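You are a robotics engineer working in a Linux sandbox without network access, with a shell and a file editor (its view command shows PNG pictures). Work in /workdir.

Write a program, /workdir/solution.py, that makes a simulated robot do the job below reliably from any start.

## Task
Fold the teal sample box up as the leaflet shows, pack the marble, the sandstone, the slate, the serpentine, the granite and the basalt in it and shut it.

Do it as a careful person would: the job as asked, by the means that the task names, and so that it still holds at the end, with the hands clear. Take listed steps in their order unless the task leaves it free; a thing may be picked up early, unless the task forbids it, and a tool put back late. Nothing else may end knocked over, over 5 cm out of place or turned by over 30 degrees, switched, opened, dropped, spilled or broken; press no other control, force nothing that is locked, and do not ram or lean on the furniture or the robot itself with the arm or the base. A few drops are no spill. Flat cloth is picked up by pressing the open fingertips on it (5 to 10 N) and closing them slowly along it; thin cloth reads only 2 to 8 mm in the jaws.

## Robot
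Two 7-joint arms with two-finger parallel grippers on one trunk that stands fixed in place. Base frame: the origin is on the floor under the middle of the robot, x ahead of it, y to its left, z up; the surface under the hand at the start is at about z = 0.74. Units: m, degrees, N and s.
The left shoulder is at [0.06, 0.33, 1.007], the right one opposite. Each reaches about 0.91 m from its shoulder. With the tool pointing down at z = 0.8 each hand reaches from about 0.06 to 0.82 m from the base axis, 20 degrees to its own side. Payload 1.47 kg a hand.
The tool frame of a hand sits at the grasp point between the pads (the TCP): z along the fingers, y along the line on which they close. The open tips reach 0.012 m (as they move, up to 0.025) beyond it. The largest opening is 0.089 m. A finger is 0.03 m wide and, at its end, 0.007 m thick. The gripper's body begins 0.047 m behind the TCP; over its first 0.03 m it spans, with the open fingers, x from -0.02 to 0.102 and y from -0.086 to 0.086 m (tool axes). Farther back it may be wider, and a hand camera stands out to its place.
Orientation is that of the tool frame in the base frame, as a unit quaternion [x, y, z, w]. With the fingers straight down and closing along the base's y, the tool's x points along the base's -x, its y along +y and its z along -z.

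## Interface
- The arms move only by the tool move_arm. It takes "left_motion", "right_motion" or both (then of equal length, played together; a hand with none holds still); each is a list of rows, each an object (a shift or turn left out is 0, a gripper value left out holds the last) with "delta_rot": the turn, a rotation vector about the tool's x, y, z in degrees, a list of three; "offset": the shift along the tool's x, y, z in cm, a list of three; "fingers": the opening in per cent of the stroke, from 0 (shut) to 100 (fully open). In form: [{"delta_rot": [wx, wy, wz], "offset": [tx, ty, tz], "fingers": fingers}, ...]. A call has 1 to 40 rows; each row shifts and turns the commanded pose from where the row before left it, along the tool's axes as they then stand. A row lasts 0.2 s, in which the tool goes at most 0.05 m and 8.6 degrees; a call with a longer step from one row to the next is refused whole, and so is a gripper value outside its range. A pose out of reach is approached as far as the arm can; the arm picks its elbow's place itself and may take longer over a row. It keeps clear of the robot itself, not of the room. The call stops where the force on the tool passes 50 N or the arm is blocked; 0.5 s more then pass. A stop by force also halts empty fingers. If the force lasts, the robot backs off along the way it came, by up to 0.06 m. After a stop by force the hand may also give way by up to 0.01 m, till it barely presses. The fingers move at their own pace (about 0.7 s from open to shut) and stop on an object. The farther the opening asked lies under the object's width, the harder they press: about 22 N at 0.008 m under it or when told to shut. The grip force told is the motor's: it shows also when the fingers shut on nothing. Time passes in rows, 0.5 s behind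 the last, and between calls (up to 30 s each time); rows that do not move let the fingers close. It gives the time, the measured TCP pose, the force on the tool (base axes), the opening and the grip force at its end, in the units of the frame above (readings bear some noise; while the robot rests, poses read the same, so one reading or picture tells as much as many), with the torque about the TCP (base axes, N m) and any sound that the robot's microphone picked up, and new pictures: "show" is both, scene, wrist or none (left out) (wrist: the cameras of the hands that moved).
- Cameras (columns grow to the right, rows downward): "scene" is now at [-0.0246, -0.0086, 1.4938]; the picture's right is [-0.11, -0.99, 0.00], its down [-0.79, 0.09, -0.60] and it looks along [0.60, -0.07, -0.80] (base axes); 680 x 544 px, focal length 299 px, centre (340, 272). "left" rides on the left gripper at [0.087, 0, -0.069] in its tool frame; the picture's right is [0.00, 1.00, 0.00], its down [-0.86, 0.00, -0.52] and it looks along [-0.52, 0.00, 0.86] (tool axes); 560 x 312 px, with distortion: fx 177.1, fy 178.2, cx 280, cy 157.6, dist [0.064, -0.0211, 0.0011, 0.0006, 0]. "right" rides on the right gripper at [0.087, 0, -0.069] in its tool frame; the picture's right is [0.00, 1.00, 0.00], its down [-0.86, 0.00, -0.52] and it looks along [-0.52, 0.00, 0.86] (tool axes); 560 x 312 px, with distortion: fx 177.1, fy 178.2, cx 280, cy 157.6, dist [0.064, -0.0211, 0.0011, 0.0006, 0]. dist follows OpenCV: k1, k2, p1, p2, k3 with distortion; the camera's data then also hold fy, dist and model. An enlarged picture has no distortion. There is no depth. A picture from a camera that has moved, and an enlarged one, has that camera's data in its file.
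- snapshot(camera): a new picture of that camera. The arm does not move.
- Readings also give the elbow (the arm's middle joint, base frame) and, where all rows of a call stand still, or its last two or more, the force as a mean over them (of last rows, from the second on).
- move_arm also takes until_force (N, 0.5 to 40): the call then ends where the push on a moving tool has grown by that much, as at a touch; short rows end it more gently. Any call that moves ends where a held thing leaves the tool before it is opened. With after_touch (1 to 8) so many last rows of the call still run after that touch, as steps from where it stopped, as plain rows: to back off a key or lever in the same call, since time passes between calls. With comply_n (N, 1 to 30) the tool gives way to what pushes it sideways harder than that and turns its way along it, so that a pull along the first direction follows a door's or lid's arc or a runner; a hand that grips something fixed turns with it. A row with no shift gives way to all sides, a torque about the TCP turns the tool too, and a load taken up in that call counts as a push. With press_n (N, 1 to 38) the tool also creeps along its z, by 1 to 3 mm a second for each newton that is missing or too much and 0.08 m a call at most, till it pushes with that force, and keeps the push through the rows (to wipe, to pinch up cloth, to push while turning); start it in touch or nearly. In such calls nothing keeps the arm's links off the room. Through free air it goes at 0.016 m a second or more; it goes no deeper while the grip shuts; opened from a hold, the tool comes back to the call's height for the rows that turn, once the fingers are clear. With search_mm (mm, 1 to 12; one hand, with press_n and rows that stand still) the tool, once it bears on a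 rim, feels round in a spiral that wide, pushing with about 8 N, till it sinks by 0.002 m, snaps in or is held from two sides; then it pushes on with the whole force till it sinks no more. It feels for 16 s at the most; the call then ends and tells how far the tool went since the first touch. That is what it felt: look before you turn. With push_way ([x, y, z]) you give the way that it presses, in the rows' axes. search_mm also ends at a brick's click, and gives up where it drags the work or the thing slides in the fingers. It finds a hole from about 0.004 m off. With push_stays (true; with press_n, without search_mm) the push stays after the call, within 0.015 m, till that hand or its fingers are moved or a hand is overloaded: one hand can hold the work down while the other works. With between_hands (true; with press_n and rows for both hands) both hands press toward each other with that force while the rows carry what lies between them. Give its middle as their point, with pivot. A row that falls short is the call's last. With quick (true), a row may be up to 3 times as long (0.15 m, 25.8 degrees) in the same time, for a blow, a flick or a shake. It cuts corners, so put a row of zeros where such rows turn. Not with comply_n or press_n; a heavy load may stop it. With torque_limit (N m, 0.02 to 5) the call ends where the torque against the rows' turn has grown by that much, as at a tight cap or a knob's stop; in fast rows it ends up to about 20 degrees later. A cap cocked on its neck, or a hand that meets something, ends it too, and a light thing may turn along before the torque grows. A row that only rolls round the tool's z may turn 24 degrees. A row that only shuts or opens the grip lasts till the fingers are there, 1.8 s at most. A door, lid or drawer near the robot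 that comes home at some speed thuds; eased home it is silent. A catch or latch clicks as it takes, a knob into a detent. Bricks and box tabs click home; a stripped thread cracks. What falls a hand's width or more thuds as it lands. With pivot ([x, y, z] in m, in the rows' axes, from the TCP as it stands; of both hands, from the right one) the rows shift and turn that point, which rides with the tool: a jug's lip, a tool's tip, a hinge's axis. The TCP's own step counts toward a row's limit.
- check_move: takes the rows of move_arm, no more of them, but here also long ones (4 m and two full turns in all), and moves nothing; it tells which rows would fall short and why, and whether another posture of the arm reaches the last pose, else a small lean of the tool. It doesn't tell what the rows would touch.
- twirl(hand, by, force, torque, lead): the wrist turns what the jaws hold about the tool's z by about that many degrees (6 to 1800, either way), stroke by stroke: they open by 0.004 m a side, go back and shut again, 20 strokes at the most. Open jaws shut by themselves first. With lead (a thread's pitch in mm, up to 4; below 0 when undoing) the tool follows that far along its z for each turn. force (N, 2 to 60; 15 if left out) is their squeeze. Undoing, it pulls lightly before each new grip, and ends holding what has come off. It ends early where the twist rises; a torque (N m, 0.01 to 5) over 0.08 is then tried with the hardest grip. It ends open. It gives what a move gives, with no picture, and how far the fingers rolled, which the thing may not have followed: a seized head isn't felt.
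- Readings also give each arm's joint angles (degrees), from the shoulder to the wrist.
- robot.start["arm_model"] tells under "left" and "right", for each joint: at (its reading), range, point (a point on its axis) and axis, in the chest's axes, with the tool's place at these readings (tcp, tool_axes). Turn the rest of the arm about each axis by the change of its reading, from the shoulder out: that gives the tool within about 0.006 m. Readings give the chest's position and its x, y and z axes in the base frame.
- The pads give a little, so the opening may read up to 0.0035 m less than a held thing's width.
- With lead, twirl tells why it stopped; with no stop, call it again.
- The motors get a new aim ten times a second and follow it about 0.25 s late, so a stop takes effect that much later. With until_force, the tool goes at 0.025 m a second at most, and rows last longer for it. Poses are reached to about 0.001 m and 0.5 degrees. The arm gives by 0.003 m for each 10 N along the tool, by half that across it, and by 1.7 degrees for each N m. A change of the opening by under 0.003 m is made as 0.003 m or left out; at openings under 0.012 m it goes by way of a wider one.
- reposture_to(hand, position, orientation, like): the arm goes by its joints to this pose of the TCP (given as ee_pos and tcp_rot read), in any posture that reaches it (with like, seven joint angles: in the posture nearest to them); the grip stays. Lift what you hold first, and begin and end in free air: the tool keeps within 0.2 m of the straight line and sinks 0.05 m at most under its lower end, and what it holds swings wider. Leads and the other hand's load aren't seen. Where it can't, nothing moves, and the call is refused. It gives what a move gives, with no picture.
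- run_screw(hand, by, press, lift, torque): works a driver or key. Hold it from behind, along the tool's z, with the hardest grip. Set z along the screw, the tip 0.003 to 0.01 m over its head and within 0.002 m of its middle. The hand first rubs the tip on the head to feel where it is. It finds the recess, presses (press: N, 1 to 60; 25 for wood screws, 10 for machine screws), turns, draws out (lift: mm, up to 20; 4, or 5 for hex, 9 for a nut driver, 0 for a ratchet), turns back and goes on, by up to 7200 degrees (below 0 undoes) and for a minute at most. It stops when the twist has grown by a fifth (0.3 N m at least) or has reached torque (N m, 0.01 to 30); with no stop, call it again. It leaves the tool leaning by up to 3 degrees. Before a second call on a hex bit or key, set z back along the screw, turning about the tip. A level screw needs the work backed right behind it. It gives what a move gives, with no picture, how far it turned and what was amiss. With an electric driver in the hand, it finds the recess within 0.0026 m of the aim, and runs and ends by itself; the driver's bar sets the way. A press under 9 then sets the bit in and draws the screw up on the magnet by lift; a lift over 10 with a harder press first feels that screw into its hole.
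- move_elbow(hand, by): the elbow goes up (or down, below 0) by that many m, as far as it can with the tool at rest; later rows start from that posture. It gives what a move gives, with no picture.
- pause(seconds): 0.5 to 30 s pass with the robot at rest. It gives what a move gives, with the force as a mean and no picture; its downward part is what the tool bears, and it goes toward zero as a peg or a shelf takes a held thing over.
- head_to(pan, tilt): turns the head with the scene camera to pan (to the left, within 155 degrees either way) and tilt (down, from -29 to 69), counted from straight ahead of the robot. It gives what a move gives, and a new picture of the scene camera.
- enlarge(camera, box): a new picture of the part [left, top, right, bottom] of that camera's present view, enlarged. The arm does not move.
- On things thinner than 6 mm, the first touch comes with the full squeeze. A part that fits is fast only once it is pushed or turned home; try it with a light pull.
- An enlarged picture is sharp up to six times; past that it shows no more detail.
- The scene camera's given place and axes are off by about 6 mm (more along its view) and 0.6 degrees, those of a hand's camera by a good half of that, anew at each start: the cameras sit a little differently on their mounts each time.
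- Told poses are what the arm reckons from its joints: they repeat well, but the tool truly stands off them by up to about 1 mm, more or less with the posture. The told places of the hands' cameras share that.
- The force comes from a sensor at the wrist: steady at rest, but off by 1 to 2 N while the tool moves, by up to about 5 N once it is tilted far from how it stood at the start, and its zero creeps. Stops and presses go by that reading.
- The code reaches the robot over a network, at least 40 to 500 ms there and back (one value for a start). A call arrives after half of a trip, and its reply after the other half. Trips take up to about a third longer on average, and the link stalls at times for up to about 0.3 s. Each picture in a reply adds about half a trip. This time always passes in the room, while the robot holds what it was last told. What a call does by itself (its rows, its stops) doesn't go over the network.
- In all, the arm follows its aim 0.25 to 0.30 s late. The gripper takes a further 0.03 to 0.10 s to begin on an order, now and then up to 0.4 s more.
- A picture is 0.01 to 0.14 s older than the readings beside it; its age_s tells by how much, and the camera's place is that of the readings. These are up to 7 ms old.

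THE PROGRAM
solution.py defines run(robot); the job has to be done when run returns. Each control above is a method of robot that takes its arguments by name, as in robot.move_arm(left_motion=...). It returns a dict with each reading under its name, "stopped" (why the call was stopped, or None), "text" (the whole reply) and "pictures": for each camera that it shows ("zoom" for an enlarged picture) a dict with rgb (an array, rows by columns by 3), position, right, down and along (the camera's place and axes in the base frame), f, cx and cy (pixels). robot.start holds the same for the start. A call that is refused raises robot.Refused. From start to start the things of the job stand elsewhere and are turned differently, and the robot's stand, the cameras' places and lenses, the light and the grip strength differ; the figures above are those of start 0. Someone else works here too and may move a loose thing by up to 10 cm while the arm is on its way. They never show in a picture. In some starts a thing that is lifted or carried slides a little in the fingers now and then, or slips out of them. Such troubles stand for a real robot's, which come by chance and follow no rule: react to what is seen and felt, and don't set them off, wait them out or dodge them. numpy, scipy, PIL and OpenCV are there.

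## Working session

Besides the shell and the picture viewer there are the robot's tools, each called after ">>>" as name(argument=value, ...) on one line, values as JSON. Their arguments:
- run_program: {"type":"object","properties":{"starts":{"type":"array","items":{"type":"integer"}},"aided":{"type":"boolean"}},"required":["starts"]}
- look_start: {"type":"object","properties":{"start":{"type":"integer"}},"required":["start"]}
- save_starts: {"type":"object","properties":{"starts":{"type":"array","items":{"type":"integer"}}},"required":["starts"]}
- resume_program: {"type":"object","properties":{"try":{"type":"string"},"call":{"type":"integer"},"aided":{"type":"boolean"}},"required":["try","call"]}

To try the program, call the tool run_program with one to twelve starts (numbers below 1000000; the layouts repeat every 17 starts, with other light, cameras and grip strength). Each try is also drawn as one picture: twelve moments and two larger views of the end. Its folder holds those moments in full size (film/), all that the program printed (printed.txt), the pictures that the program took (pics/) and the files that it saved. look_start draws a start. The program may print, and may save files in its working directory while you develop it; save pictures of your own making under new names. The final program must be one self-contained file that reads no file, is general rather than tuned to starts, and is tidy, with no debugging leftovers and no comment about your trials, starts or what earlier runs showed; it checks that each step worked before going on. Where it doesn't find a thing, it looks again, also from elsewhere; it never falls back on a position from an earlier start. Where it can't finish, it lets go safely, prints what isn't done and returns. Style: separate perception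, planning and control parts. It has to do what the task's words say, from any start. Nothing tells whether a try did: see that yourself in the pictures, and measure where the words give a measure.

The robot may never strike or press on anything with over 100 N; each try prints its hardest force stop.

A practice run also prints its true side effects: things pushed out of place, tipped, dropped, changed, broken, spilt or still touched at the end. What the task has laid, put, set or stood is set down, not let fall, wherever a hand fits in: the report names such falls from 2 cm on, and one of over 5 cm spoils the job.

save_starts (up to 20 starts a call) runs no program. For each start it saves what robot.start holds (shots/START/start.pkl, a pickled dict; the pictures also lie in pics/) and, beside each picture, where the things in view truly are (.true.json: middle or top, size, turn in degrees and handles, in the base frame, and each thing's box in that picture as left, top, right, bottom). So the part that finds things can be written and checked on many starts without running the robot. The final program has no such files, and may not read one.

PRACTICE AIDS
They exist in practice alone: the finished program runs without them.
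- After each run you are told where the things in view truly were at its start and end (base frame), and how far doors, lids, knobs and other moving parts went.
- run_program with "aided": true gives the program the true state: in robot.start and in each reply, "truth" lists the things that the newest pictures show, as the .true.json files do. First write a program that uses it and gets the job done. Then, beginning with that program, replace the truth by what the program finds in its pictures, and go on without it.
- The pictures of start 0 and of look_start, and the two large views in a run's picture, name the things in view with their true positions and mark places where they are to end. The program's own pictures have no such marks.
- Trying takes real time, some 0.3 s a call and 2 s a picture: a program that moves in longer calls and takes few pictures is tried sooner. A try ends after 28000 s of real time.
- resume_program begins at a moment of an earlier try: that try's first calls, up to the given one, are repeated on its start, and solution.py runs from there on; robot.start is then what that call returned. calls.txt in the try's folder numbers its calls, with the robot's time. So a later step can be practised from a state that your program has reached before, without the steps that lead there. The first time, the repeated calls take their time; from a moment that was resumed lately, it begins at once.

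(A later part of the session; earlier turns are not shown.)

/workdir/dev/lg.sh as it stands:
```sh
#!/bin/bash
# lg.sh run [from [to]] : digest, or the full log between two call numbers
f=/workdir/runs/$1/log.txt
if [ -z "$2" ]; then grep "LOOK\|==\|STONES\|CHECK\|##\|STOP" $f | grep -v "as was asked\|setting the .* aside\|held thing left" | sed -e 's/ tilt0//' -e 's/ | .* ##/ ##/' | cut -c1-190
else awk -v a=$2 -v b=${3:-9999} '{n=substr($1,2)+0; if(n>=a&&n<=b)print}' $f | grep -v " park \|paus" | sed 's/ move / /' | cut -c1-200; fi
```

>>> run_program(starts=[1032,1033,1034,1035,1039,1040,1044,1046,1047,1054])

```text
start 1032: the program ran to its end; ended at 1046 s after 459 calls; force stops 0; side effects: none; picture: runs/081_start1032/film.png
truly, at the start (base frame, m): teal sample box middle [0.587, 0.066, 0.741], turned -115.0 degrees; marble middle [0.441, 0.395, 0.75], turned -144.0 degrees; teal sample box inside top [0.589, 0.066, 0.743], turned -115.0 degrees; sandstone middle [0.627, -0.171, 0.75], turned 90.0 degrees; slate middle [0.746, -0.181, 0.75], turned 57.0 degrees; serpentine middle [0.668, 0.344, 0.75], turned 31.0 degrees; granite middle [0.557, 0.351, 0.75], turned 158.0 degrees; basalt middle [0.516, -0.247, 0.75], turned 128.0 degrees; teal sample box right front ear middle [0.445, -0.018, 0.741], turned to -0.0 degrees (shut 90.0, open 0.0); teal sample box right side middle [0.529, -0.058, 0.741], turned to 0.0 degrees (shut 90.0, open 0.0); teal sample box left front ear middle [0.562, 0.23, 0.741], turned to -0.0 degrees (shut 90.0, open 0.0); teal sample box inner wall middle [0.452, 0.13, 0.741], turned to -0.0 degrees (shut 90.0, open 0.0); teal sample box wall top middle [0.478, 0.118, 0.741], turned to -0.0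 degrees (shut 90.0, open 0.0); teal sample box front wall middle [0.504, 0.106, 0.741], turned to -0.0 degrees (shut 90.0, open 0.0); teal sample box right back ear middle [0.612, -0.097, 0.741], turned to 0.0 degrees (shut 90.0, open 0.0); teal sample box left side middle [0.646, 0.19, 0.741], turned to 0.0 degrees (shut 90.0, open 0.0)
truly, at the end (base frame, m): teal sample box middle [0.472, -0.029, 0.741], turned -90.0 degrees; marble middle [0.499, 0.033, 0.753], turned -90.0 degrees; teal sample box inside top [0.474, -0.029, 0.743], turned -90.0 degrees; sandstone middle [0.499, -0.089, 0.753], turned 90.0 degrees; slate middle [0.45, -0.088, 0.753], turned 90.0 degrees; serpentine middle [0.449, 0.032, 0.753], turned 89.0 degrees; granite middle [0.445, -0.028, 0.753], turned -91.0 degrees; teal sample box right side middle [0.472, -0.14, 0.767], turned to 89.4 degrees (shut 90.0, open 0.0); teal sample box right lid wing middle [0.475, -0.136, 0.773], turned to 87.9 degrees (shut 90.0, open 0.0)
truly, parts that move: teal sample box right front ear turns from 90 (shut) to 0 (open) degrees: -0 at the start, -34.4 to 161 on the way, 89.6 at the end; teal sample box right side turns from 90 (shut) to 0 (open) degrees: 0 at the start, 0 to 148.3 on the way, 89.4 at the end; teal sample box left front ear turns from 90 (shut) to 0 (open) degrees: -0 at the start, -25.2 to 161.5 on the way, 89.6 at the end; teal sample box inner wall turns from 90 (shut) to 0 (open) degrees: -0 at the start, -0 to 108.6 on the way, 92.1 at the end; teal sample box wall top turns from 90 (shut) to 0 (open) degrees: -0 at the start, -0 to 96.8 on the way, 87 at the end; teal sample box front wall turns from 90 (shut) to 0 (open) degrees: -0 at the start, -0 to 91.1 on the way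, 89.4 at the end; teal sample box right back ear turns from 90 (shut) to 0 (open) degrees: 0 at the start, -34.3 to 160.3 on the way, 89.5 at the end; teal sample box left side turns from 90 (shut) to 0 (open) degrees: 0 at the start, 0 to 145.3 on the way, 89.9 at the end
DONE [459] LOOK (472.3,-27.0,739.7,-0.0) sup0.75 fw=89 wt=84 iw=93 bw=89 lid=92 tf=89 ls=92 lfe=92 lbe=92 lw=88 rs=89 rfe=91 rbe=93 rw=88

start 1033: the program ran to its end; ended at 1010 s after 477 calls; force stops 0; side effects: none; picture: runs/081_start1033/film.png
truly, at the start (base frame, m): teal sample box middle [0.515, 0.058, 0.741], turned -84.0 degrees; marble middle [0.424, 0.327, 0.75], turned -15.0 degrees; teal sample box inside top [0.517, 0.058, 0.743], turned -84.0 degrees; sandstone middle [0.824, -0.178, 0.75], turned 90.0 degrees; slate middle [0.532, -0.205, 0.75], turned 9.0 degrees; serpentine middle [0.628, 0.412, 0.75], turned 5.0 degrees; granite middle [0.547, 0.36, 0.75], turned 32.0 degrees; basalt middle [0.638, -0.15, 0.75], turned -177.0 degrees; teal sample box left side middle [0.502, 0.194, 0.741], turned to 0.0 degrees (shut 90.0, open 0.0); teal sample box left front ear middle [0.41, 0.185, 0.741], turned to -0.0 degrees (shut 90.0, open 0.0); teal sample box right front ear middle [0.436, -0.088, 0.741], turned to -0.0 degrees (shut 90.0, open 0.0); teal sample box left back ear middle [0.593, 0.203, 0.741], turned to 0.0 degrees (shut 90.0, open 0.0); teal sample box right side middle [0.528, -0.079, 0.741], turned to 0.0 degrees (shut 90.0, open 0.0); teal sample box front wall middle [0.423, 0.049, 0.741], turned to -0.0 degrees (shut 90.0, open 0.0); teal sample box right back ear middle [0.62, -0.07, 0.741], turned to 0.0 degrees (shut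 90.0, open 0.0); teal sample box wall top middle [0.394, 0.046, 0.741], turned to -0.0 degrees (shut 90.0, open 0.0)
truly, at the end (base frame, m): teal sample box middle [0.472, -0.029, 0.741], turned -90.0 degrees; marble middle [0.5, 0.032, 0.753], turned -90.0 degrees; teal sample box inside top [0.474, -0.029, 0.743], turned -90.0 degrees; sandstone middle [0.499, -0.09, 0.753], turned 89.0 degrees; slate middle [0.45, -0.09, 0.753], turned -90.0 degrees; serpentine middle [0.452, 0.032, 0.753], turned -91.0 degrees; granite middle [0.442, -0.029, 0.753], turned -90.0 degrees; teal sample box right lid wing middle [0.473, -0.137, 0.774], turned to 87.8 degrees (shut 90.0, open 0.0); teal sample box right side middle [0.471, -0.141, 0.767], turned to 89.2 degrees (shut 90.0, open 0.0); teal sample box right front ear middle [0.408, -0.111, 0.767], turned to 89.6 degrees (shut 90.0, open 0.0)
truly, parts that move: teal sample box left side turns from 90 (shut) to 0 (open) degrees: 0 at the start, 0 to 149.7 on the way, 89.9 at the end; teal sample box left front ear turns from 90 (shut) to 0 (open) degrees: -0 at the start, -40 to 161.2 on the way, 89.6 at the end; teal sample box right front ear turns from 90 (shut) to 0 (open) degrees: -0 at the start, -33.7 to 162.3 on the way, 89.6 at the end; teal sample box left back ear turns from 90 (shut) to 0 (open) degrees: 0 at the start, -39.9 to 162.6 on the way, 91.2 at the end; teal sample box right side turns from 90 (shut) to 0 (open) degrees: 0 at the start, 0 to 148.2 on the way, 89.2 at the end; teal sample box front wall turns from 90 (shut) to 0 (open) degrees: -0 at the start, -0 to 90.8 on the way, 89.4 at the end; teal sample box right back ear turns from 90 (shut) to 0 (open) degrees: 0 at the start,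 -33.6 to 160.7 on the way, 90.6 at the end; teal sample box wall top turns from 90 (shut) to 0 (open) degrees: -0 at the start, -0 to 98.6 on the way, 88.6 at the end
DONE [477] LOOK (472.4,-31.0,739.7,-0.2) sup0.27 fw=88 wt=84 iw=93 bw=93 lid=87 tf=65 ls=91 lfe=91 lbe=93 lw=85 rs=91 rfe=92 rbe=92 rw=91

start 1034: the program ran to its end; ended at 923 s after 458 calls; force stops 0; side effects: none; picture: runs/081_start1034/film.png
truly, at the start (base frame, m): teal sample box middle [0.48, -0.045, 0.741], turned -81.0 degrees; marble middle [0.491, 0.333, 0.75], turned 82.0 degrees; teal sample box inside top [0.482, -0.045, 0.743], turned -81.0 degrees; sandstone middle [0.416, -0.307, 0.75], turned 111.0 degrees; slate middle [0.633, -0.259, 0.75], turned -29.0 degrees; serpentine middle [0.558, 0.216, 0.75], turned -15.0 degrees; granite middle [0.412, 0.203, 0.75], turned -13.0 degrees; basalt middle [0.333, -0.255, 0.75], turned 124.0 degrees; teal sample box right front ear middle [0.41, -0.195, 0.741], turned to -0.0 degrees (shut 90.0, open 0.0); teal sample box right side middle [0.502, -0.18, 0.741], turned to 0.0 degrees (shut 90.0, open 0.0); teal sample box front wall middle [0.389, -0.059, 0.741], turned to -0.0 degrees (shut 90.0, open 0.0); teal sample box wall top middle [0.361, -0.064, 0.741], turned to -0.0 degrees (shut 90.0, open 0.0); teal sample box left side middle [0.459, 0.091, 0.741], turned to 0.0 degrees (shut 90.0, open 0.0); teal sample box inner wall middle [0.333, -0.068, 0.741], turned to -0.0 degrees (shut 90.0, open 0.0); teal sample box left front ear middle [0.367, 0.076, 0.741], turned to -0.0 degrees (shut 90.0, open 0.0); teal sample box right back ear middle [0.592, -0.166, 0.741], turned to 0.0 degrees (shut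 90.0, open 0.0)
truly, at the end (base frame, m): teal sample box middle [0.472, -0.03, 0.741], turned -90.0 degrees; marble middle [0.499, 0.03, 0.753], turned 90.0 degrees; teal sample box inside top [0.474, -0.03, 0.743], turned -90.0 degrees; sandstone middle [0.5, -0.091, 0.753], turned 90.0 degrees; slate middle [0.451, -0.092, 0.753], turned -90.0 degrees; serpentine middle [0.453, 0.03, 0.753], turned -90.0 degrees; granite middle [0.446, -0.03, 0.753], turned -90.0 degrees; basalt middle [0.502, -0.03, 0.753], turned 90.0 degrees; teal sample box right side middle [0.472, -0.142, 0.767], turned to 89.4 degrees (shut 90.0, open 0.0); teal sample box right lid wing middle [0.474, -0.138, 0.774], turned to 87.9 degrees (shut 90.0, open 0.0); teal sample box right front ear middle [0.409, -0.113, 0.767], turned to 89.6 degrees (shut 90.0, open 0.0)
truly, parts that move: teal sample box right front ear turns from 90 (shut) to 0 (open) degrees: -0 at the start, -37.3 to 161.7 on the way, 89.6 at the end; teal sample box right side turns from 90 (shut) to 0 (open) degrees: 0 at the start, 0 to 149.1 on the way, 89.4 at the end; teal sample box front wall turns from 90 (shut) to 0 (open) degrees: -0 at the start, -0 to 91.1 on the way, 89.4 at the end; teal sample box wall top turns from 90 (shut) to 0 (open) degrees: -0 at the start, -0 to 97.1 on the way, 86.6 at the end; teal sample box left side turns from 90 (shut) to 0 (open) degrees: 0 at the start, 0 to 149.1 on the way, 89.8 at the end; teal sample box inner wall turns from 90 (shut) to 0 (open) degrees: -0 at the start, -0 to 108.9 on the way, 92.6 at the end; teal sample box left front ear turns from 90 (shut) to 0 (open) degrees: -0 at the start, -37.4 to 161.9 on the way, 89.6 at the end; teal sample box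 right back ear turns from 90 (shut) to 0 (open) degrees: 0 at the start, -37.3 to 161.6 on the way, 92.1 at the end
DONE [458] LOOK (472.3,-31.1,739.8,0.2) sup0.41 fw=89 wt=84 iw=93 bw=92 lid=89 tf=65 ls=91 lfe=91 lbe=97 lw=85 rs=91 rfe=91 rbe=92 rw=91

start 1035: the program ran to its end; ended at 1002 s after 439 calls; force stops 0; side effects: none; picture: runs/081_start1035/film.png
truly, at the start (base frame, m): teal sample box middle [0.576, -0.007, 0.741], turned -116.0 degrees; marble middle [0.542, 0.341, 0.75], turned 28.0 degrees; teal sample box inside top [0.578, -0.008, 0.743], turned -116.0 degrees; sandstone middle [0.652, -0.303, 0.75], turned -174.0 degrees; slate middle [0.427, -0.223, 0.75], turned 45.0 degrees; serpentine middle [0.543, 0.263, 0.75], turned 18.0 degrees; granite middle [0.422, 0.408, 0.75], turned 118.0 degrees; basalt middle [0.542, -0.236, 0.75], turned 44.0 degrees; teal sample box left front ear middle [0.553, 0.157, 0.741], turned to -0.0 degrees (shut 90.0, open 0.0); teal sample box inner wall middle [0.442, 0.059, 0.741], turned to -0.0 degrees (shut 90.0, open 0.0); teal sample box wall top middle [0.468, 0.046, 0.741], turned to -0.0 degrees (shut 90.0, open 0.0); teal sample box left side middle [0.637, 0.116, 0.741], turned to 0.0 degrees (shut 90.0, open 0.0); teal sample box front wall middle [0.494, 0.034, 0.741], turned to -0.0 degrees (shut 90.0, open 0.0); teal sample box right front ear middle [0.433, -0.09, 0.741], turned to -0.0 degrees (shut 90.0, open 0.0); teal sample box right side middle [0.516, -0.13, 0.741], turned to 0.0 degrees (shut 90.0, open 0.0); teal sample box right back ear middle [0.599, -0.17, 0.741], turned to 0.0 degrees (shut 90.0, open 0.0)
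truly, at the end (base frame, m): teal sample box middle [0.474, -0.029, 0.741], turned -90.0 degrees; marble middle [0.502, 0.033, 0.753], turned 90.0 degrees; teal sample box inside top [0.475, -0.029, 0.743], turned -90.0 degrees; sandstone middle [0.502, -0.09, 0.753], turned -91.0 degrees; slate middle [0.453, -0.089, 0.753], turned 90.0 degrees; serpentine middle [0.454, 0.034, 0.753], turned 90.0 degrees; granite middle [0.449, -0.027, 0.753], turned -91.0 degrees; teal sample box right side middle [0.473, -0.141, 0.767], turned to 89.2 degrees (shut 90.0, open 0.0); teal sample box right lid wing middle [0.475, -0.136, 0.774], turned to 87.8 degrees (shut 90.0, open 0.0)
truly, parts that move: teal sample box left front ear turns from 90 (shut) to 0 (open) degrees: -0 at the start, -27.9 to 162.8 on the way, 89.6 at the end; teal sample box inner wall turns from 90 (shut) to 0 (open) degrees: -0 at the start, -0 to 108.5 on the way, 91.7 at the end; teal sample box wall top turns from 90 (shut) to 0 (open) degrees: -0 at the start, -0 to 97.6 on the way, 87.5 at the end; teal sample box left side turns from 90 (shut) to 0 (open) degrees: 0 at the start, 0 to 146.3 on the way, 89.5 at the end; teal sample box front wall turns from 90 (shut) to 0 (open) degrees: -0 at the start, -0 to 91 on the way, 89.4 at the end; teal sample box right front ear turns from 90 (shut) to 0 (open) degrees: -0 at the start, -33.4 to 161.3 on the way, 89.6 at the end; teal sample box right side turns from 90 (shut) to 0 (open) degrees: 0 at the start, 0 to 148.1 on the way, 89.2 at the end; teal sample box right back ear turns from 90 (shut) to 0 (open) degrees: 0 at the start, -33.3 to 161.4 on the way, 90.8 at the end
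DONE [439] LOOK (472.9,-28.3,740.0,-0.3) sup0.71 fw=92 wt=84 iw=93 bw=89 lid=91 tf=68 ls=91 lfe=93 lbe=93 lw=85 rs=91 rfe=91 rbe=94 rw=91

start 1039: the program ran to its end; ended at 1079 s after 567 calls; force stops 0; side effects: none; picture: runs/081_start1039/film.png
truly, at the start (base frame, m): teal sample box middle [0.507, 0.028, 0.741], turned -85.0 degrees; marble middle [0.475, 0.372, 0.75], turned -152.0 degrees; teal sample box inside top [0.508, 0.028, 0.743], turned -85.0 degrees; sandstone middle [0.598, -0.197, 0.75], turned 48.0 degrees; slate middle [0.421, -0.238, 0.75], turned -178.0 degrees; serpentine middle [0.575, 0.303, 0.75], turned -68.0 degrees; granite middle [0.406, 0.227, 0.75], turned -142.0 degrees; basalt middle [0.37, -0.324, 0.75], turned 112.0 degrees; teal sample box right side middle [0.52, -0.109, 0.741], turned to 0.0 degrees (shut 90.0, open 0.0); teal sample box right front ear middle [0.427, -0.117, 0.741], turned to -0.0 degrees (shut 90.0, open 0.0); teal sample box right back ear middle [0.611, -0.1, 0.741], turned to 0.0 degrees (shut 90.0, open 0.0); teal sample box left front ear middle [0.402, 0.156, 0.741], turned to -0.0 degrees (shut 90.0, open 0.0); teal sample box left side middle [0.494, 0.165, 0.741], turned to 0.0 degrees (shut 90.0, open 0.0); teal sample box front wall middle [0.415, 0.019, 0.741], turned to -0.0 degrees (shut 90.0, open 0.0); teal sample box left back ear middle [0.585, 0.173, 0.741], turned to 0.0 degrees (shut 90.0, open 0.0); teal sample box wall top middle [0.386, 0.017, 0.741], turned to -0.0 degrees (shut 90.0, open 0.0)
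truly, at the end (base frame, m): teal sample box middle [0.47, -0.031, 0.741], turned -90.0 degrees; marble middle [0.497, 0.03, 0.753], turned -90.0 degrees; teal sample box inside top [0.472, -0.031, 0.743], turned -90.0 degrees; sandstone middle [0.497, -0.092, 0.753], turned 90.0 degrees; slate middle [0.421, -0.238, 0.75], turned -178.0 degrees; serpentine middle [0.449, 0.03, 0.753], turned -90.0 degrees; granite middle [0.451, -0.033, 0.753], turned 90.0 degrees; basalt middle [0.448, -0.093, 0.753], turned 90.0 degrees; teal sample box right lid wing middle [0.471, -0.139, 0.774], turned to 87.8 degrees (shut 90.0, open 0.0); teal sample box right side middle [0.47, -0.143, 0.767], turned to 89.3 degrees (shut 90.0, open 0.0)
truly, parts that move: teal sample box right side turns from 90 (shut) to 0 (open) degrees: 0 at the start, 0 to 146.9 on the way, 89.3 at the end; teal sample box right front ear turns from 90 (shut) to 0 (open) degrees: -0 at the start, -27.9 to 159.5 on the way, 89.6 at the end; teal sample box right back ear turns from 90 (shut) to 0 (open) degrees: 0 at the start, -27.9 to 160.8 on the way, 90.9 at the end; teal sample box left front ear turns from 90 (shut) to 0 (open) degrees: -0 at the start, -31.3 to 160.3 on the way, 89.6 at the end; teal sample box left side turns from 90 (shut) to 0 (open) degrees: 0 at the start, 0 to 147.6 on the way, 89.3 at the end; teal sample box front wall turns from 90 (shut) to 0 (open) degrees: -0 at the start, -0 to 90.8 on the way, 89.4 at the end; teal sample box left back ear turns from 90 (shut) to 0 (open) degrees: 0 at the start, -31.2 to 162.8 on the way, 91.4 at the end; teal sample box wall top turns from 90 (shut) to 0 (open) degrees: -0 at the start, -0 to 98.3 on the way, 87.6 at the end
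DONE [567] LOOK (467.9,-31.6,740.3,0.0) sup0.49 fw=92 wt=84 iw=93 bw=90 lid=90 tf=89 ls=89 lfe=90 lbe=94 lw=88 rs=90 rfe=90 rbe=93 rw=88

start 1040: the program ran to its end; ended at 1111 s after 458 calls; force stops 0; side effects: none; picture: runs/081_start1040/film.png
truly, at the start (base frame, m): teal sample box middle [0.55, -0.016, 0.741], turned -80.0 degrees; marble middle [0.542, 0.211, 0.75], turned 50.0 degrees; teal sample box inside top [0.551, -0.016, 0.743], turned -80.0 degrees; sandstone middle [0.568, -0.279, 0.75], turned 89.0 degrees; slate middle [0.466, -0.367, 0.75], turned 45.0 degrees; serpentine middle [0.596, 0.357, 0.75], turned -20.0 degrees; granite middle [0.694, 0.213, 0.75], turned 170.0 degrees; basalt middle [0.576, -0.384, 0.75], turned -92.0 degrees; teal sample box right front ear middle [0.483, -0.167, 0.741], turned to -0.0 degrees (shut 90.0, open 0.0); teal sample box left front ear middle [0.434, 0.102, 0.741], turned to -0.0 degrees (shut 90.0, open 0.0); teal sample box left side middle [0.525, 0.119, 0.741], turned to 0.0 degrees (shut 90.0, open 0.0); teal sample box right side middle [0.574, -0.151, 0.741], turned to 0.0 degrees (shut 90.0, open 0.0); teal sample box left back ear middle [0.615, 0.135, 0.741], turned to 0.0 degrees (shut 90.0, open 0.0); teal sample box inner wall middle [0.402, -0.043, 0.741], turned to -0.0 degrees (shut 90.0, open 0.0); teal sample box front wall middle [0.459, -0.032, 0.741], turned to -0.0 degrees (shut 90.0, open 0.0); teal sample box wall top middle [0.43, -0.038, 0.741], turned to -0.0 degrees (shut 90.0, open 0.0)
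truly, at the end (base frame, m): teal sample box middle [0.474, -0.029, 0.741], turned -90.0 degrees; marble middle [0.501, 0.032, 0.753], turned 90.0 degrees; teal sample box inside top [0.475, -0.029, 0.743], turned -90.0 degrees; sandstone middle [0.501, -0.091, 0.753], turned 89.0 degrees; slate middle [0.452, -0.09, 0.753], turned 90.0 degrees; serpentine middle [0.454, 0.031, 0.753], turned -90.0 degrees; granite middle [0.447, -0.03, 0.753], turned 90.0 degrees; teal sample box right lid wing middle [0.475, -0.137, 0.774], turned to 87.9 degrees (shut 90.0, open 0.0); teal sample box right side middle [0.473, -0.141, 0.767], turned to 89.5 degrees (shut 90.0, open 0.0); teal sample box right front ear middle [0.41, -0.112, 0.767], turned to 89.6 degrees (shut 90.0, open 0.0)
truly, parts that move: teal sample box right front ear turns from 90 (shut) to 0 (open) degrees: -0 at the start, -27.9 to 160.2 on the way, 89.6 at the end; teal sample box left front ear turns from 90 (shut) to 0 (open) degrees: -0 at the start, -32.9 to 161.4 on the way, 89.6 at the end; teal sample box left side turns from 90 (shut) to 0 (open) degrees: 0 at the start, 0 to 148 on the way, 89.9 at the end; teal sample box right side turns from 90 (shut) to 0 (open) degrees: 0 at the start, 0 to 146.7 on the way, 89.5 at the end; teal sample box left back ear turns from 90 (shut) to 0 (open) degrees: 0 at the start, -32.9 to 159.7 on the way, 90.8 at the end; teal sample box inner wall turns from 90 (shut) to 0 (open) degrees: -0 at the start, -0 to 109.6 on the way, 91.5 at the end; teal sample box front wall turns from 90 (shut) to 0 (open) degrees: -0 at the start, -0 to 91.1 on the way, 89.4 at the end; teal sample box wall top turns from 90 (shut) to 0 (open) degrees: -0 at the start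, -0 to 96.9 on the way, 87.6 at the end
While packing the basalt: it came down on something
DONE [458] LOOK (472.4,-30.3,739.8,-0.1) sup0.58 fw=90 wt=84 iw=93 bw=91 lid=89 tf=89 ls=90 lfe=91 lbe=93 lw=88 rs=91 rfe=91 rbe=94 rw=88

start 1044: the program ran to its end; ended at 982 s after 444 calls; force stops 0; side effects: none; picture: runs/081_start1044/film.png
truly, at the start (base frame, m): teal sample box middle [0.479, -0.009, 0.741], turned -67.0 degrees; marble middle [0.395, 0.29, 0.75], turned 121.0 degrees; teal sample box inside top [0.48, -0.008, 0.743], turned -67.0 degrees; sandstone middle [0.756, -0.144, 0.75], turned 30.0 degrees; slate middle [0.439, -0.364, 0.75], turned -16.0 degrees; serpentine middle [0.472, 0.42, 0.75], turned -9.0 degrees; granite middle [0.593, 0.247, 0.75], turned 106.0 degrees; basalt middle [0.572, -0.196, 0.75], turned -111.0 degrees; teal sample box left back ear middle [0.511, 0.153, 0.741], turned to 0.0 degrees (shut 90.0, open 0.0); teal sample box left side middle [0.426, 0.118, 0.741], turned to 0.0 degrees (shut 90.0, open 0.0); teal sample box left lid wing middle [0.598, 0.177, 0.741], turned to 0.0 degrees (shut 90.0, open 0.0); teal sample box right front ear middle [0.446, -0.171, 0.741], turned to -0.0 degrees (shut 90.0, open 0.0); teal sample box left front ear middle [0.34, 0.082, 0.741], turned to -0.0 degrees (shut 90.0, open 0.0); teal sample box right side middle [0.531, -0.136, 0.741], turned to 0.0 degrees (shut 90.0, open 0.0); teal sample box front wall middle [0.393, -0.045, 0.741], turned to -0.0 degrees (shut 90.0, open 0.0); teal sample box wall top middle [0.367, -0.056, 0.741], turned to -0.0 degrees (shut 90.0, open 0.0)
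truly, at the end (base frame, m): teal sample box middle [0.472, -0.029, 0.741], turned -91.0 degrees; marble middle [0.5, 0.03, 0.753], turned 89.0 degrees; teal sample box inside top [0.474, -0.029, 0.743], turned -91.0 degrees; sandstone middle [0.496, -0.091, 0.753], turned -91.0 degrees; slate middle [0.449, -0.091, 0.753], turned -91.0 degrees; serpentine middle [0.454, 0.031, 0.753], turned -91.0 degrees; granite middle [0.447, -0.031, 0.753], turned -91.0 degrees; teal sample box right side middle [0.47, -0.141, 0.767], turned to 89.6 degrees (shut 90.0, open 0.0); teal sample box right lid wing middle [0.474, -0.137, 0.774], turned to 87.9 degrees (shut 90.0, open 0.0); teal sample box right front ear middle [0.407, -0.111, 0.767], turned to 89.6 degrees (shut 90.0, open 0.0)
truly, parts that move: teal sample box left back ear turns from 90 (shut) to 0 (open) degrees: 0 at the start, -38.7 to 159.5 on the way, 89.5 at the end; teal sample box left side turns from 90 (shut) to 0 (open) degrees: 0 at the start, 0 to 149.4 on the way, 89.9 at the end; teal sample box left lid wing turns from 90 (shut) to 0 (open) degrees: 0 at the start, 0 to 99.9 on the way, 88 at the end; teal sample box right front ear turns from 90 (shut) to 0 (open) degrees: -0 at the start, -31.6 to 161.1 on the way, 89.6 at the end; teal sample box left front ear turns from 90 (shut) to 0 (open) degrees: -0 at the start, -38.7 to 160.6 on the way, 89.6 at the end; teal sample box right side turns from 90 (shut) to 0 (open) degrees: 0 at the start, 0 to 147.7 on the way, 89.6 at the end; teal sample box front wall turns from 90 (shut) to 0 (open) degrees: -0 at the start, -0 to 91.1 on the way, 89.4 at the end; teal sample box wall top turns from 90 (shut) to 0 (open) degrees: -0 at the start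, -0 to 97.2 on the way, 87.6 at the end
DONE [444] LOOK (471.6,-30.7,739.7,-0.7) sup0.26 fw=89 wt=84 iw=93 bw=90 lid=90 tf=89 ls=91 lfe=91 lbe=92 lw=85 rs=91 rfe=91 rbe=92 rw=88

start 1046: the program ran to its end; ended at 1143 s after 482 calls; force stops 0; side effects: none; picture: runs/081_start1046/film.png
truly, at the start (base frame, m): teal sample box middle [0.499, 0.032, 0.741], turned -104.0 degrees; marble middle [0.37, 0.29, 0.75], turned -81.0 degrees; teal sample box inside top [0.501, 0.032, 0.743], turned -104.0 degrees; sandstone middle [0.476, -0.199, 0.75], turned 94.0 degrees; slate middle [0.595, -0.201, 0.75], turned 82.0 degrees; serpentine middle [0.593, 0.255, 0.75], turned -96.0 degrees; granite middle [0.565, 0.345, 0.75], turned -150.0 degrees; basalt middle [0.721, -0.237, 0.75], turned -150.0 degrees; teal sample box left front ear middle [0.443, 0.188, 0.741], turned to -0.0 degrees (shut 90.0, open 0.0); teal sample box left side middle [0.533, 0.165, 0.741], turned to 0.0 degrees (shut 90.0, open 0.0); teal sample box right side middle [0.466, -0.101, 0.741], turned to 0.0 degrees (shut 90.0, open 0.0); teal sample box right front ear middle [0.376, -0.078, 0.741], turned to -0.0 degrees (shut 90.0, open 0.0); teal sample box right back ear middle [0.555, -0.123, 0.741], turned to 0.0 degrees (shut 90.0, open 0.0); teal sample box left back ear middle [0.622, 0.142, 0.741], turned to 0.0 degrees (shut 90.0, open 0.0); teal sample box front wall middle [0.41, 0.055, 0.741], turned to -0.0 degrees (shut 90.0, open 0.0); teal sample box wall top middle [0.382, 0.062, 0.741], turned to -0.0 degrees (shut 90.0, open 0.0)
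truly, at the end (base frame, m): teal sample box middle [0.468, -0.028, 0.741], turned -90.0 degrees; marble middle [0.496, 0.035, 0.753], turned -90.0 degrees; teal sample box inside top [0.469, -0.028, 0.743], turned -90.0 degrees; sandstone middle [0.497, -0.09, 0.753], turned 89.0 degrees; slate middle [0.448, -0.09, 0.753], turned 89.0 degrees; serpentine middle [0.449, 0.034, 0.753], turned -90.0 degrees; granite middle [0.44, -0.027, 0.753], turned 89.0 degrees; teal sample box right side middle [0.467, -0.14, 0.767], turned to 89.5 degrees (shut 90.0, open 0.0); teal sample box right lid wing middle [0.47, -0.136, 0.774], turned to 87.9 degrees (shut 90.0, open 0.0); teal sample box right front ear middle [0.404, -0.11, 0.767], turned to 89.6 degrees (shut 90.0, open 0.0)
truly, parts that move: teal sample box left front ear turns from 90 (shut) to 0 (open) degrees: -0 at the start, -28.9 to 161.3 on the way, 89.6 at the end; teal sample box left side turns from 90 (shut) to 0 (open) degrees: 0 at the start, 0 to 147.1 on the way, 89.9 at the end; teal sample box right side turns from 90 (shut) to 0 (open) degrees: 0 at the start, 0 to 150 on the way, 89.5 at the end; teal sample box right front ear turns from 90 (shut) to 0 (open) degrees: -0 at the start, -41.3 to 161 on the way, 89.6 at the end; teal sample box right back ear turns from 90 (shut) to 0 (open) degrees: 0 at the start, -41.3 to 160.5 on the way, 89.5 at the end; teal sample box left back ear turns from 90 (shut) to 0 (open) degrees: 0 at the start, -28.8 to 160.7 on the way, 89.5 at the end; teal sample box front wall turns from 90 (shut) to 0 (open) degrees: -0 at the start, -0 to 90.9 on the way, 89.4 at the end; teal sample box wall top turns from 90 (shut) to 0 (open) degrees: -0 at the start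, -0 to 97.9 on the way, 88 at the end
While shutting the lid: the lid has met something
DONE [482] LOOK (468.8,-28.3,739.9,-0.5) sup0.71 fw=89 wt=84 iw=93 bw=89 lid=91 tf=89 ls=91 lfe=92 lbe=93 lw=88 rs=89 rfe=92 rbe=92 rw=88

start 1047: the program ran to its end; ended at 1014 s after 459 calls; force stops 0; side effects: none; picture: runs/081_start1047/film.png
truly, at the start (base frame, m): teal sample box middle [0.573, -0.006, 0.741], turned -93.0 degrees; marble middle [0.453, 0.228, 0.75], turned 84.0 degrees; teal sample box inside top [0.575, -0.006, 0.743], turned -93.0 degrees; sandstone middle [0.628, -0.248, 0.75], turned -113.0 degrees; slate middle [0.462, -0.376, 0.75], turned -156.0 degrees; serpentine middle [0.696, 0.191, 0.75], turned 54.0 degrees; granite middle [0.621, 0.291, 0.75], turned -174.0 degrees; basalt middle [0.503, -0.243, 0.75], turned 60.0 degrees; teal sample box right front ear middle [0.474, -0.138, 0.741], turned to -0.0 degrees (shut 90.0, open 0.0); teal sample box left front ear middle [0.487, 0.135, 0.741], turned to -0.0 degrees (shut 90.0, open 0.0); teal sample box right side middle [0.567, -0.143, 0.741], turned to 0.0 degrees (shut 90.0, open 0.0); teal sample box left side middle [0.579, 0.131, 0.741], turned to 0.0 degrees (shut 90.0, open 0.0); teal sample box inner wall middle [0.424, 0.001, 0.741], turned to -0.0 degrees (shut 90.0, open 0.0); teal sample box wall top middle [0.452, 0.0, 0.741], turned to -0.0 degrees (shut 90.0, open 0.0); teal sample box front wall middle [0.481, -0.001, 0.741], turned to -0.0 degrees (shut 90.0, open 0.0); teal sample box right back ear middle [0.659, -0.147, 0.741], turned to 0.0 degrees (shut 90.0, open 0.0)
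truly, at the end (base frame, m): teal sample box middle [0.465, -0.028, 0.741], turned -91.0 degrees; marble middle [0.494, 0.032, 0.753], turned 89.0 degrees; teal sample box inside top [0.467, -0.028, 0.743], turned -91.0 degrees; sandstone middle [0.49, -0.089, 0.753], turned -92.0 degrees; slate middle [0.442, -0.087, 0.753], turned -91.0 degrees; serpentine middle [0.446, 0.034, 0.753], turned 89.0 degrees; granite middle [0.441, -0.026, 0.753], turned 88.0 degrees; teal sample box right side middle [0.463, -0.139, 0.767], turned to 90.0 degrees (shut 90.0, open 0.0); teal sample box right lid wing middle [0.466, -0.135, 0.774], turned to 88.0 degrees (shut 90.0, open 0.0); teal sample box right front ear middle [0.4, -0.108, 0.767], turned to 89.6 degrees (shut 90.0, open 0.0)
truly, parts that move: teal sample box right front ear turns from 90 (shut) to 0 (open) degrees: -0 at the start, -31.3 to 161.5 on the way, 89.6 at the end; teal sample box left front ear turns from 90 (shut) to 0 (open) degrees: -0 at the start, -27.9 to 161.3 on the way, 89.6 at the end; teal sample box right side turns from 90 (shut) to 0 (open) degrees: 0 at the start, 0 to 147.6 on the way, 90 at the end; teal sample box left side turns from 90 (shut) to 0 (open) degrees: 0 at the start, 0 to 146.8 on the way, 90.3 at the end; teal sample box inner wall turns from 90 (shut) to 0 (open) degrees: -0 at the start, -0 to 108.6 on the way, 91.1 at the end; teal sample box wall top turns from 90 (shut) to 0 (open) degrees: -0 at the start, -0 to 97.8 on the way, 88 at the end; teal sample box front wall turns from 90 (shut) to 0 (open) degrees: -0 at the start, -0 to 91 on the way, 89.4 at the end; teal sample box right back ear turns from 90 (shut) to 0 (open) degrees: 0 at the start, -31.2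 to 160.1 on the way, 89.5 at the end
DONE [459] LOOK (466.3,-29.1,739.4,-1.4) sup0.70 fw=88 wt=84 iw=93 bw=90 lid=90 tf=89 ls=90 lfe=92 lbe=92 lw=88 rs=89 rfe=92 rbe=92 rw=88

start 1054: the program ran to its end; ended at 1111 s after 436 calls; force stops 0; side effects: none; picture: runs/081_start1054/film.png
truly, at the start (base frame, m): teal sample box middle [0.529, -0.088, 0.741], turned -84.0 degrees; marble middle [0.521, 0.16, 0.75], turned -40.0 degrees; teal sample box inside top [0.531, -0.088, 0.743], turned -84.0 degrees; sandstone middle [0.584, -0.371, 0.75], turned -15.0 degrees; slate middle [0.697, -0.277, 0.75], turned 101.0 degrees; serpentine middle [0.545, 0.295, 0.75], turned 49.0 degrees; granite middle [0.441, 0.14, 0.75], turned 69.0 degrees; basalt middle [0.435, -0.288, 0.75], turned -105.0 degrees; teal sample box right front ear middle [0.453, -0.234, 0.741], turned to -0.0 degrees (shut 90.0, open 0.0); teal sample box wall top middle [0.409, -0.102, 0.741], turned to -0.0 degrees (shut 90.0, open 0.0); teal sample box inner wall middle [0.381, -0.105, 0.741], turned to -0.0 degrees (shut 90.0, open 0.0); teal sample box front wall middle [0.438, -0.098, 0.741], turned to -0.0 degrees (shut 90.0, open 0.0); teal sample box left front ear middle [0.422, 0.038, 0.741], turned to -0.0 degrees (shut 90.0, open 0.0); teal sample box right side middle [0.545, -0.224, 0.741], turned to 0.0 degrees (shut 90.0, open 0.0); teal sample box left side middle [0.514, 0.048, 0.741], turned to 0.0 degrees (shut 90.0, open 0.0); teal sample box left back ear middle [0.605, 0.059, 0.741], turned to 0.0 degrees (shut 90.0, open 0.0)
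truly, at the end (base frame, m): teal sample box middle [0.473, -0.029, 0.741], turned -90.0 degrees; marble middle [0.501, 0.032, 0.753], turned -90.0 degrees; teal sample box inside top [0.475, -0.029, 0.743], turned -90.0 degrees; sandstone middle [0.5, -0.09, 0.753], turned -90.0 degrees; slate middle [0.452, -0.089, 0.753], turned 90.0 degrees; serpentine middle [0.453, 0.033, 0.753], turned 90.0 degrees; granite middle [0.448, -0.029, 0.753], turned -90.0 degrees; teal sample box right lid wing middle [0.475, -0.136, 0.774], turned to 87.8 degrees (shut 90.0, open 0.0); teal sample box right side middle [0.472, -0.14, 0.767], turned to 89.4 degrees (shut 90.0, open 0.0); teal sample box right front ear middle [0.409, -0.111, 0.767], turned to 89.6 degrees (shut 90.0, open 0.0)
truly, parts that move: teal sample box right front ear turns from 90 (shut) to 0 (open) degrees: -0 at the start, -27.9 to 160.1 on the way, 89.6 at the end; teal sample box wall top turns from 90 (shut) to 0 (open) degrees: -0 at the start, -0 to 97.2 on the way, 87.3 at the end; teal sample box inner wall turns from 90 (shut) to 0 (open) degrees: -0 at the start, -0 to 108.7 on the way, 91.8 at the end; teal sample box front wall turns from 90 (shut) to 0 (open) degrees: -0 at the start, -0 to 91.1 on the way, 89.4 at the end; teal sample box left front ear turns from 90 (shut) to 0 (open) degrees: -0 at the start, -31.6 to 161.4 on the way, 89.6 at the end; teal sample box right side turns from 90 (shut) to 0 (open) degrees: 0 at the start, 0 to 146.8 on the way, 89.4 at the end; teal sample box left side turns from 90 (shut) to 0 (open) degrees: 0 at the start, 0 to 147.7 on the way, 89.3 at the end; teal sample box left back ear turns from 90 (shut) to 0 (open) degrees: 0 at the start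, -31.6 to 160.5 on the way, 89.6 at the end
DONE [436] LOOK (474.3,-28.2,739.9,-0.6) sup0.89 fw=89 wt=84 iw=93 bw=91 lid=89 tf=68 ls=91 lfe=92 lbe=92 lw=94 rs=91 rfe=91 rbe=94 rw=91
```

```bash
cd /workdir && ls runs | tail -15 && dev/lg.sh 081_start1039 | head -150
```

```text
077_start1052
077_start1053
078_start1043
079_start1043
080_start1043
081_start1032
081_start1033
081_start1034
081_start1035
081_start1039
081_start1040
081_start1044
081_start1046
081_start1047
081_start1054
[27] LOOK (505.4,27.8,740.3,5.5) sup0.98
[36] STONES marb[473.1 373.2] serp[ 370.5 -325. ] gran[404.3 227.9]
[36] == folding the right side (50s)
[63] LOOK (506.5,30.0,740.3,5.4) sup0.98 rs=85 rfe=-13 rbe=-13
[72] STONES marb[472.8 373.5] serp[ 370.5 -325. ] gran[404.3 227.9]
[72] == folding the left side (111s)
[99] LOOK (509.0,27.7,740.3,5.5) sup0.97 ls=85 lfe=-15 lbe=-17 rs=85 rfe=-13 rbe=-13
[108] STONES marb[473.1 373.2] serp[ 370.5 -325. ] gran[404.3 227.9]
[108] == folding the left front ear (172s)
[125] LOOK (509.0,27.1,740.3,5.5) sup0.95 ls=84 lfe=92 lbe=-17 rs=85 rfe=-13 rbe=-13
[134] STONES marb[473.1 373.2] serp[ 370.5 -325. ] gran[404.3 227.9]
[134] == folding the right front ear (221s)
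[151] LOOK (509.5,26.7,740.3,5.8) sup0.93 ls=86 lfe=91 lbe=-17 rs=84 rfe=91 rbe=-13
[160] STONES marb[473.1 373.2] serp[ 370.5 -325. ] gran[404.3 227.9]
[160] == folding the front wall (266s)
[172] LOOK (510.0,26.8,740.3,5.9) sup0.95 fw=27 ls=85 lfe=90 lbe=-17 rs=85 rfe=90 rbe=-13
[181] STONES marb[473.1 373.2] serp[ 370.5 -325. ] gran[404.3 227.9]
[181] == locking the front wall (302s)
[200] move bear ## heard: click, click
[210] LOOK (512.9,28.6,740.3,5.9) sup0.87 fw=92 wt=84 iw=93 ls=89 lfe=90 lbe=-15 rs=89 rfe=90 rbe=-13
[219] STONES marb[473.1 373.2] serp[ 370.5 -325. ] gran[404.3 227.9]
[219] == folding the left back ear (371s)
[219] == bringing the back of the box within reach (371s)
[232] LOOK (432.5,19.6,740.3,6.0) sup0.88 fw=91 wt=84 iw=93 ls=89 lfe=90 lbe=-15 rs=89 rfe=90 rbe=-13
[241] STONES marb[472.8 373.2] serp[ 370.5 -325. ] gran[404.3 227.9]
[258] LOOK (432.8,18.7,740.3,5.9) sup0.91 fw=92 wt=84 iw=93 ls=89 lfe=90 lbe=96 rs=90 rfe=90 rbe=-13
[267] STONES marb[472.8 373.5] serp[ 370.5 -325. ] gran[404.3 227.9]
[267] == folding the right back ear (450s)
[267] == bringing the back of the box within reach (450s)
[284] LOOK (433.2,18.1,740.3,6.0) sup0.91 fw=92 wt=84 iw=93 ls=90 lfe=90 lbe=96 rs=90 rfe=90 rbe=94
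[293] STONES marb[473.2 373.2] serp[ 370.5 -325. ] gran[404.3 227.9]
[293] == folding the back wall (493s)
[293] == bringing the back of the box within reach (493s)
[305] LOOK (434.4,18.3,740.3,6.3) sup0.91 fw=92 wt=84 iw=93 bw=37 ls=90 lfe=90 lbe=94 rs=90 rfe=90 rbe=93
[314] STONES marb[472.8 373.5] serp[ 370.5 -325. ] gran[404.3 227.9]
[314] == packing the marble (534s)
[328] CHECK noted marb[452.6  81.9] [55. 40. 20.] [25.  61.3  3. ] -89 True [None, None]
[332] LOOK (434.2,19.3,740.3,6.3) sup0.91 fw=92 wt=84 iw=93 bw=37 ls=89 lfe=90 lbe=94 rs=90 rfe=90 rbe=93
[341] STONES serp[ 370.5 -325. ] gran[404.3 227.9]
[341] == packing the sandstone (568s)
[352] CHECK noted sand[ 598.7 -196.6] [55. 40. 20.] [ 140.  -232.6    0. ] 41 False [None, None]
[366] CHECK noted sand[467.  -38.1] [55. 40. 20.] [ 26.4 -60.6   3. ] 89 True [None, None]
[370] LOOK (434.2,18.9,740.3,6.3) sup0.90 fw=92 wt=84 iw=93 bw=37 ls=89 lfe=90 lbe=94 rs=89 rfe=90 rbe=93
[379] STONES serp[ 370.5 -325. ] gran[404.3 227.9]
[379] == packing the slate (621s)
[395] CHECK noted slat[574.  302.8] [55. 40. 20.] [169.9 267.    0. ] -76 False [None, None]
[409] CHECK noted slat[404.7  77.3] [55. 40. 20.] [-23.   61.3   3. ] -90 True [None, None]
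[413] LOOK (434.2,19.1,740.3,6.2) sup0.91 fw=92 wt=84 iw=93 bw=37 ls=89 lfe=90 lbe=94 rs=89 rfe=90 rbe=93
[422] STONES serp[ 370.5 -325. ] gran[404.3 227.9]
[422] == packing the serpentine (675s)
[436] CHECK noted serp[418.6 -45.2] [55. 40. 20.] [-22.4 -62.3   3. ] -90 True [None, None]
[440] LOOK (434.2,17.7,740.3,6.4) sup0.91 fw=92 wt=84 iw=93 bw=37 ls=89 lfe=90 lbe=94 rs=89 rfe=90 rbe=93
[449] STONES gran[404.3 227.9]
[449] == packing the granite (704s)
[463] CHECK noted gran[412.3  12.3] [55. 40. 20.] [-22.3  -3.    3. ] -89 True [None, None]
[467] LOOK (431.2,17.6,740.3,6.5) sup0.91 fw=92 wt=84 iw=93 bw=38 ls=89 lfe=90 lbe=94 rs=89 rfe=90 rbe=93
[476] STONES 
[476] == packing the basalt (731s)
[482] CHECK noted basa[413.   10.4] [55. 40. 20.] [-18.9  -5.1  23. ] 89 True [None, None]
[483] LOOK (431.2,17.6,740.3,6.5) sup0.91 fw=91 wt=84 iw=93 bw=38 ls=89 lfe=90 lbe=94 rs=89 rfe=90 rbe=93
[483] == packing the marble (737s)
[483] == packing the sandstone (737s)
[483] == packing the slate (737s)
[483] == packing the serpentine (737s)
[483] == packing the granite (737s)
[483] == packing the basalt (737s)
[483] == folding the left wing and the right wing (738s)
[483] == setting the box straight (738s)
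[496] LOOK (480.1,-30.9,740.3,0.2) sup0.90 fw=92 wt=84 iw=93 bw=38 ls=89 lfe=90 lbe=94 rs=89 rfe=90 rbe=93
[511] LOOK (476.9,-31.7,740.3,0.6) sup0.90 fw=92 wt=84 iw=93 bw=38 ls=89 lfe=90 lbe=94 lw=55 rs=89 rfe=90 rbe=93 rw=56
[511] == folding the tuck flap (774s)
[511] == setting the box straight (774s)
[524] LOOK (474.2,-31.3,740.3,0.1) sup0.90 fw=92 wt=84 iw=93 bw=43 tf=66 ls=89 lfe=90 lbe=94 lw=55 rs=89 rfe=90 rbe=93 rw=56
[524] == lowering the wings into the box (798s)
[524] == setting the box straight (798s)
[542] CHECK lid back wall=91.8>92.0/None lid=65.0>65.9/None tuck flap=66.1>66.1/None [-1.6 -0.5  0. ]
[545] LOOK (468.8,-32.5,740.3,-0.4) sup0.44 fw=92 wt=84 iw=93 bw=92 lid=66 tf=66 ls=89 lfe=90 lbe=94 lw=85 rs=89 rfe=90 rbe=93 rw=91
[545] == shutting the lid (845s)
[545] == lowering the wings into the box (845s)
[564] CHECK lid back wall=91.3>90.1/None lid=79.8>89.8/None tuck flap=89.0>89.0/None [-1.8  0.1  0. ]
[567] LOOK (467.9,-31.6,740.3,0.0) sup0.49 fw=92 wt=84 iw=93 bw=90 lid=90 tf=89 ls=89 lfe=90 lbe=94 lw=88 rs=90 rfe=90 rbe=93 rw=88
```

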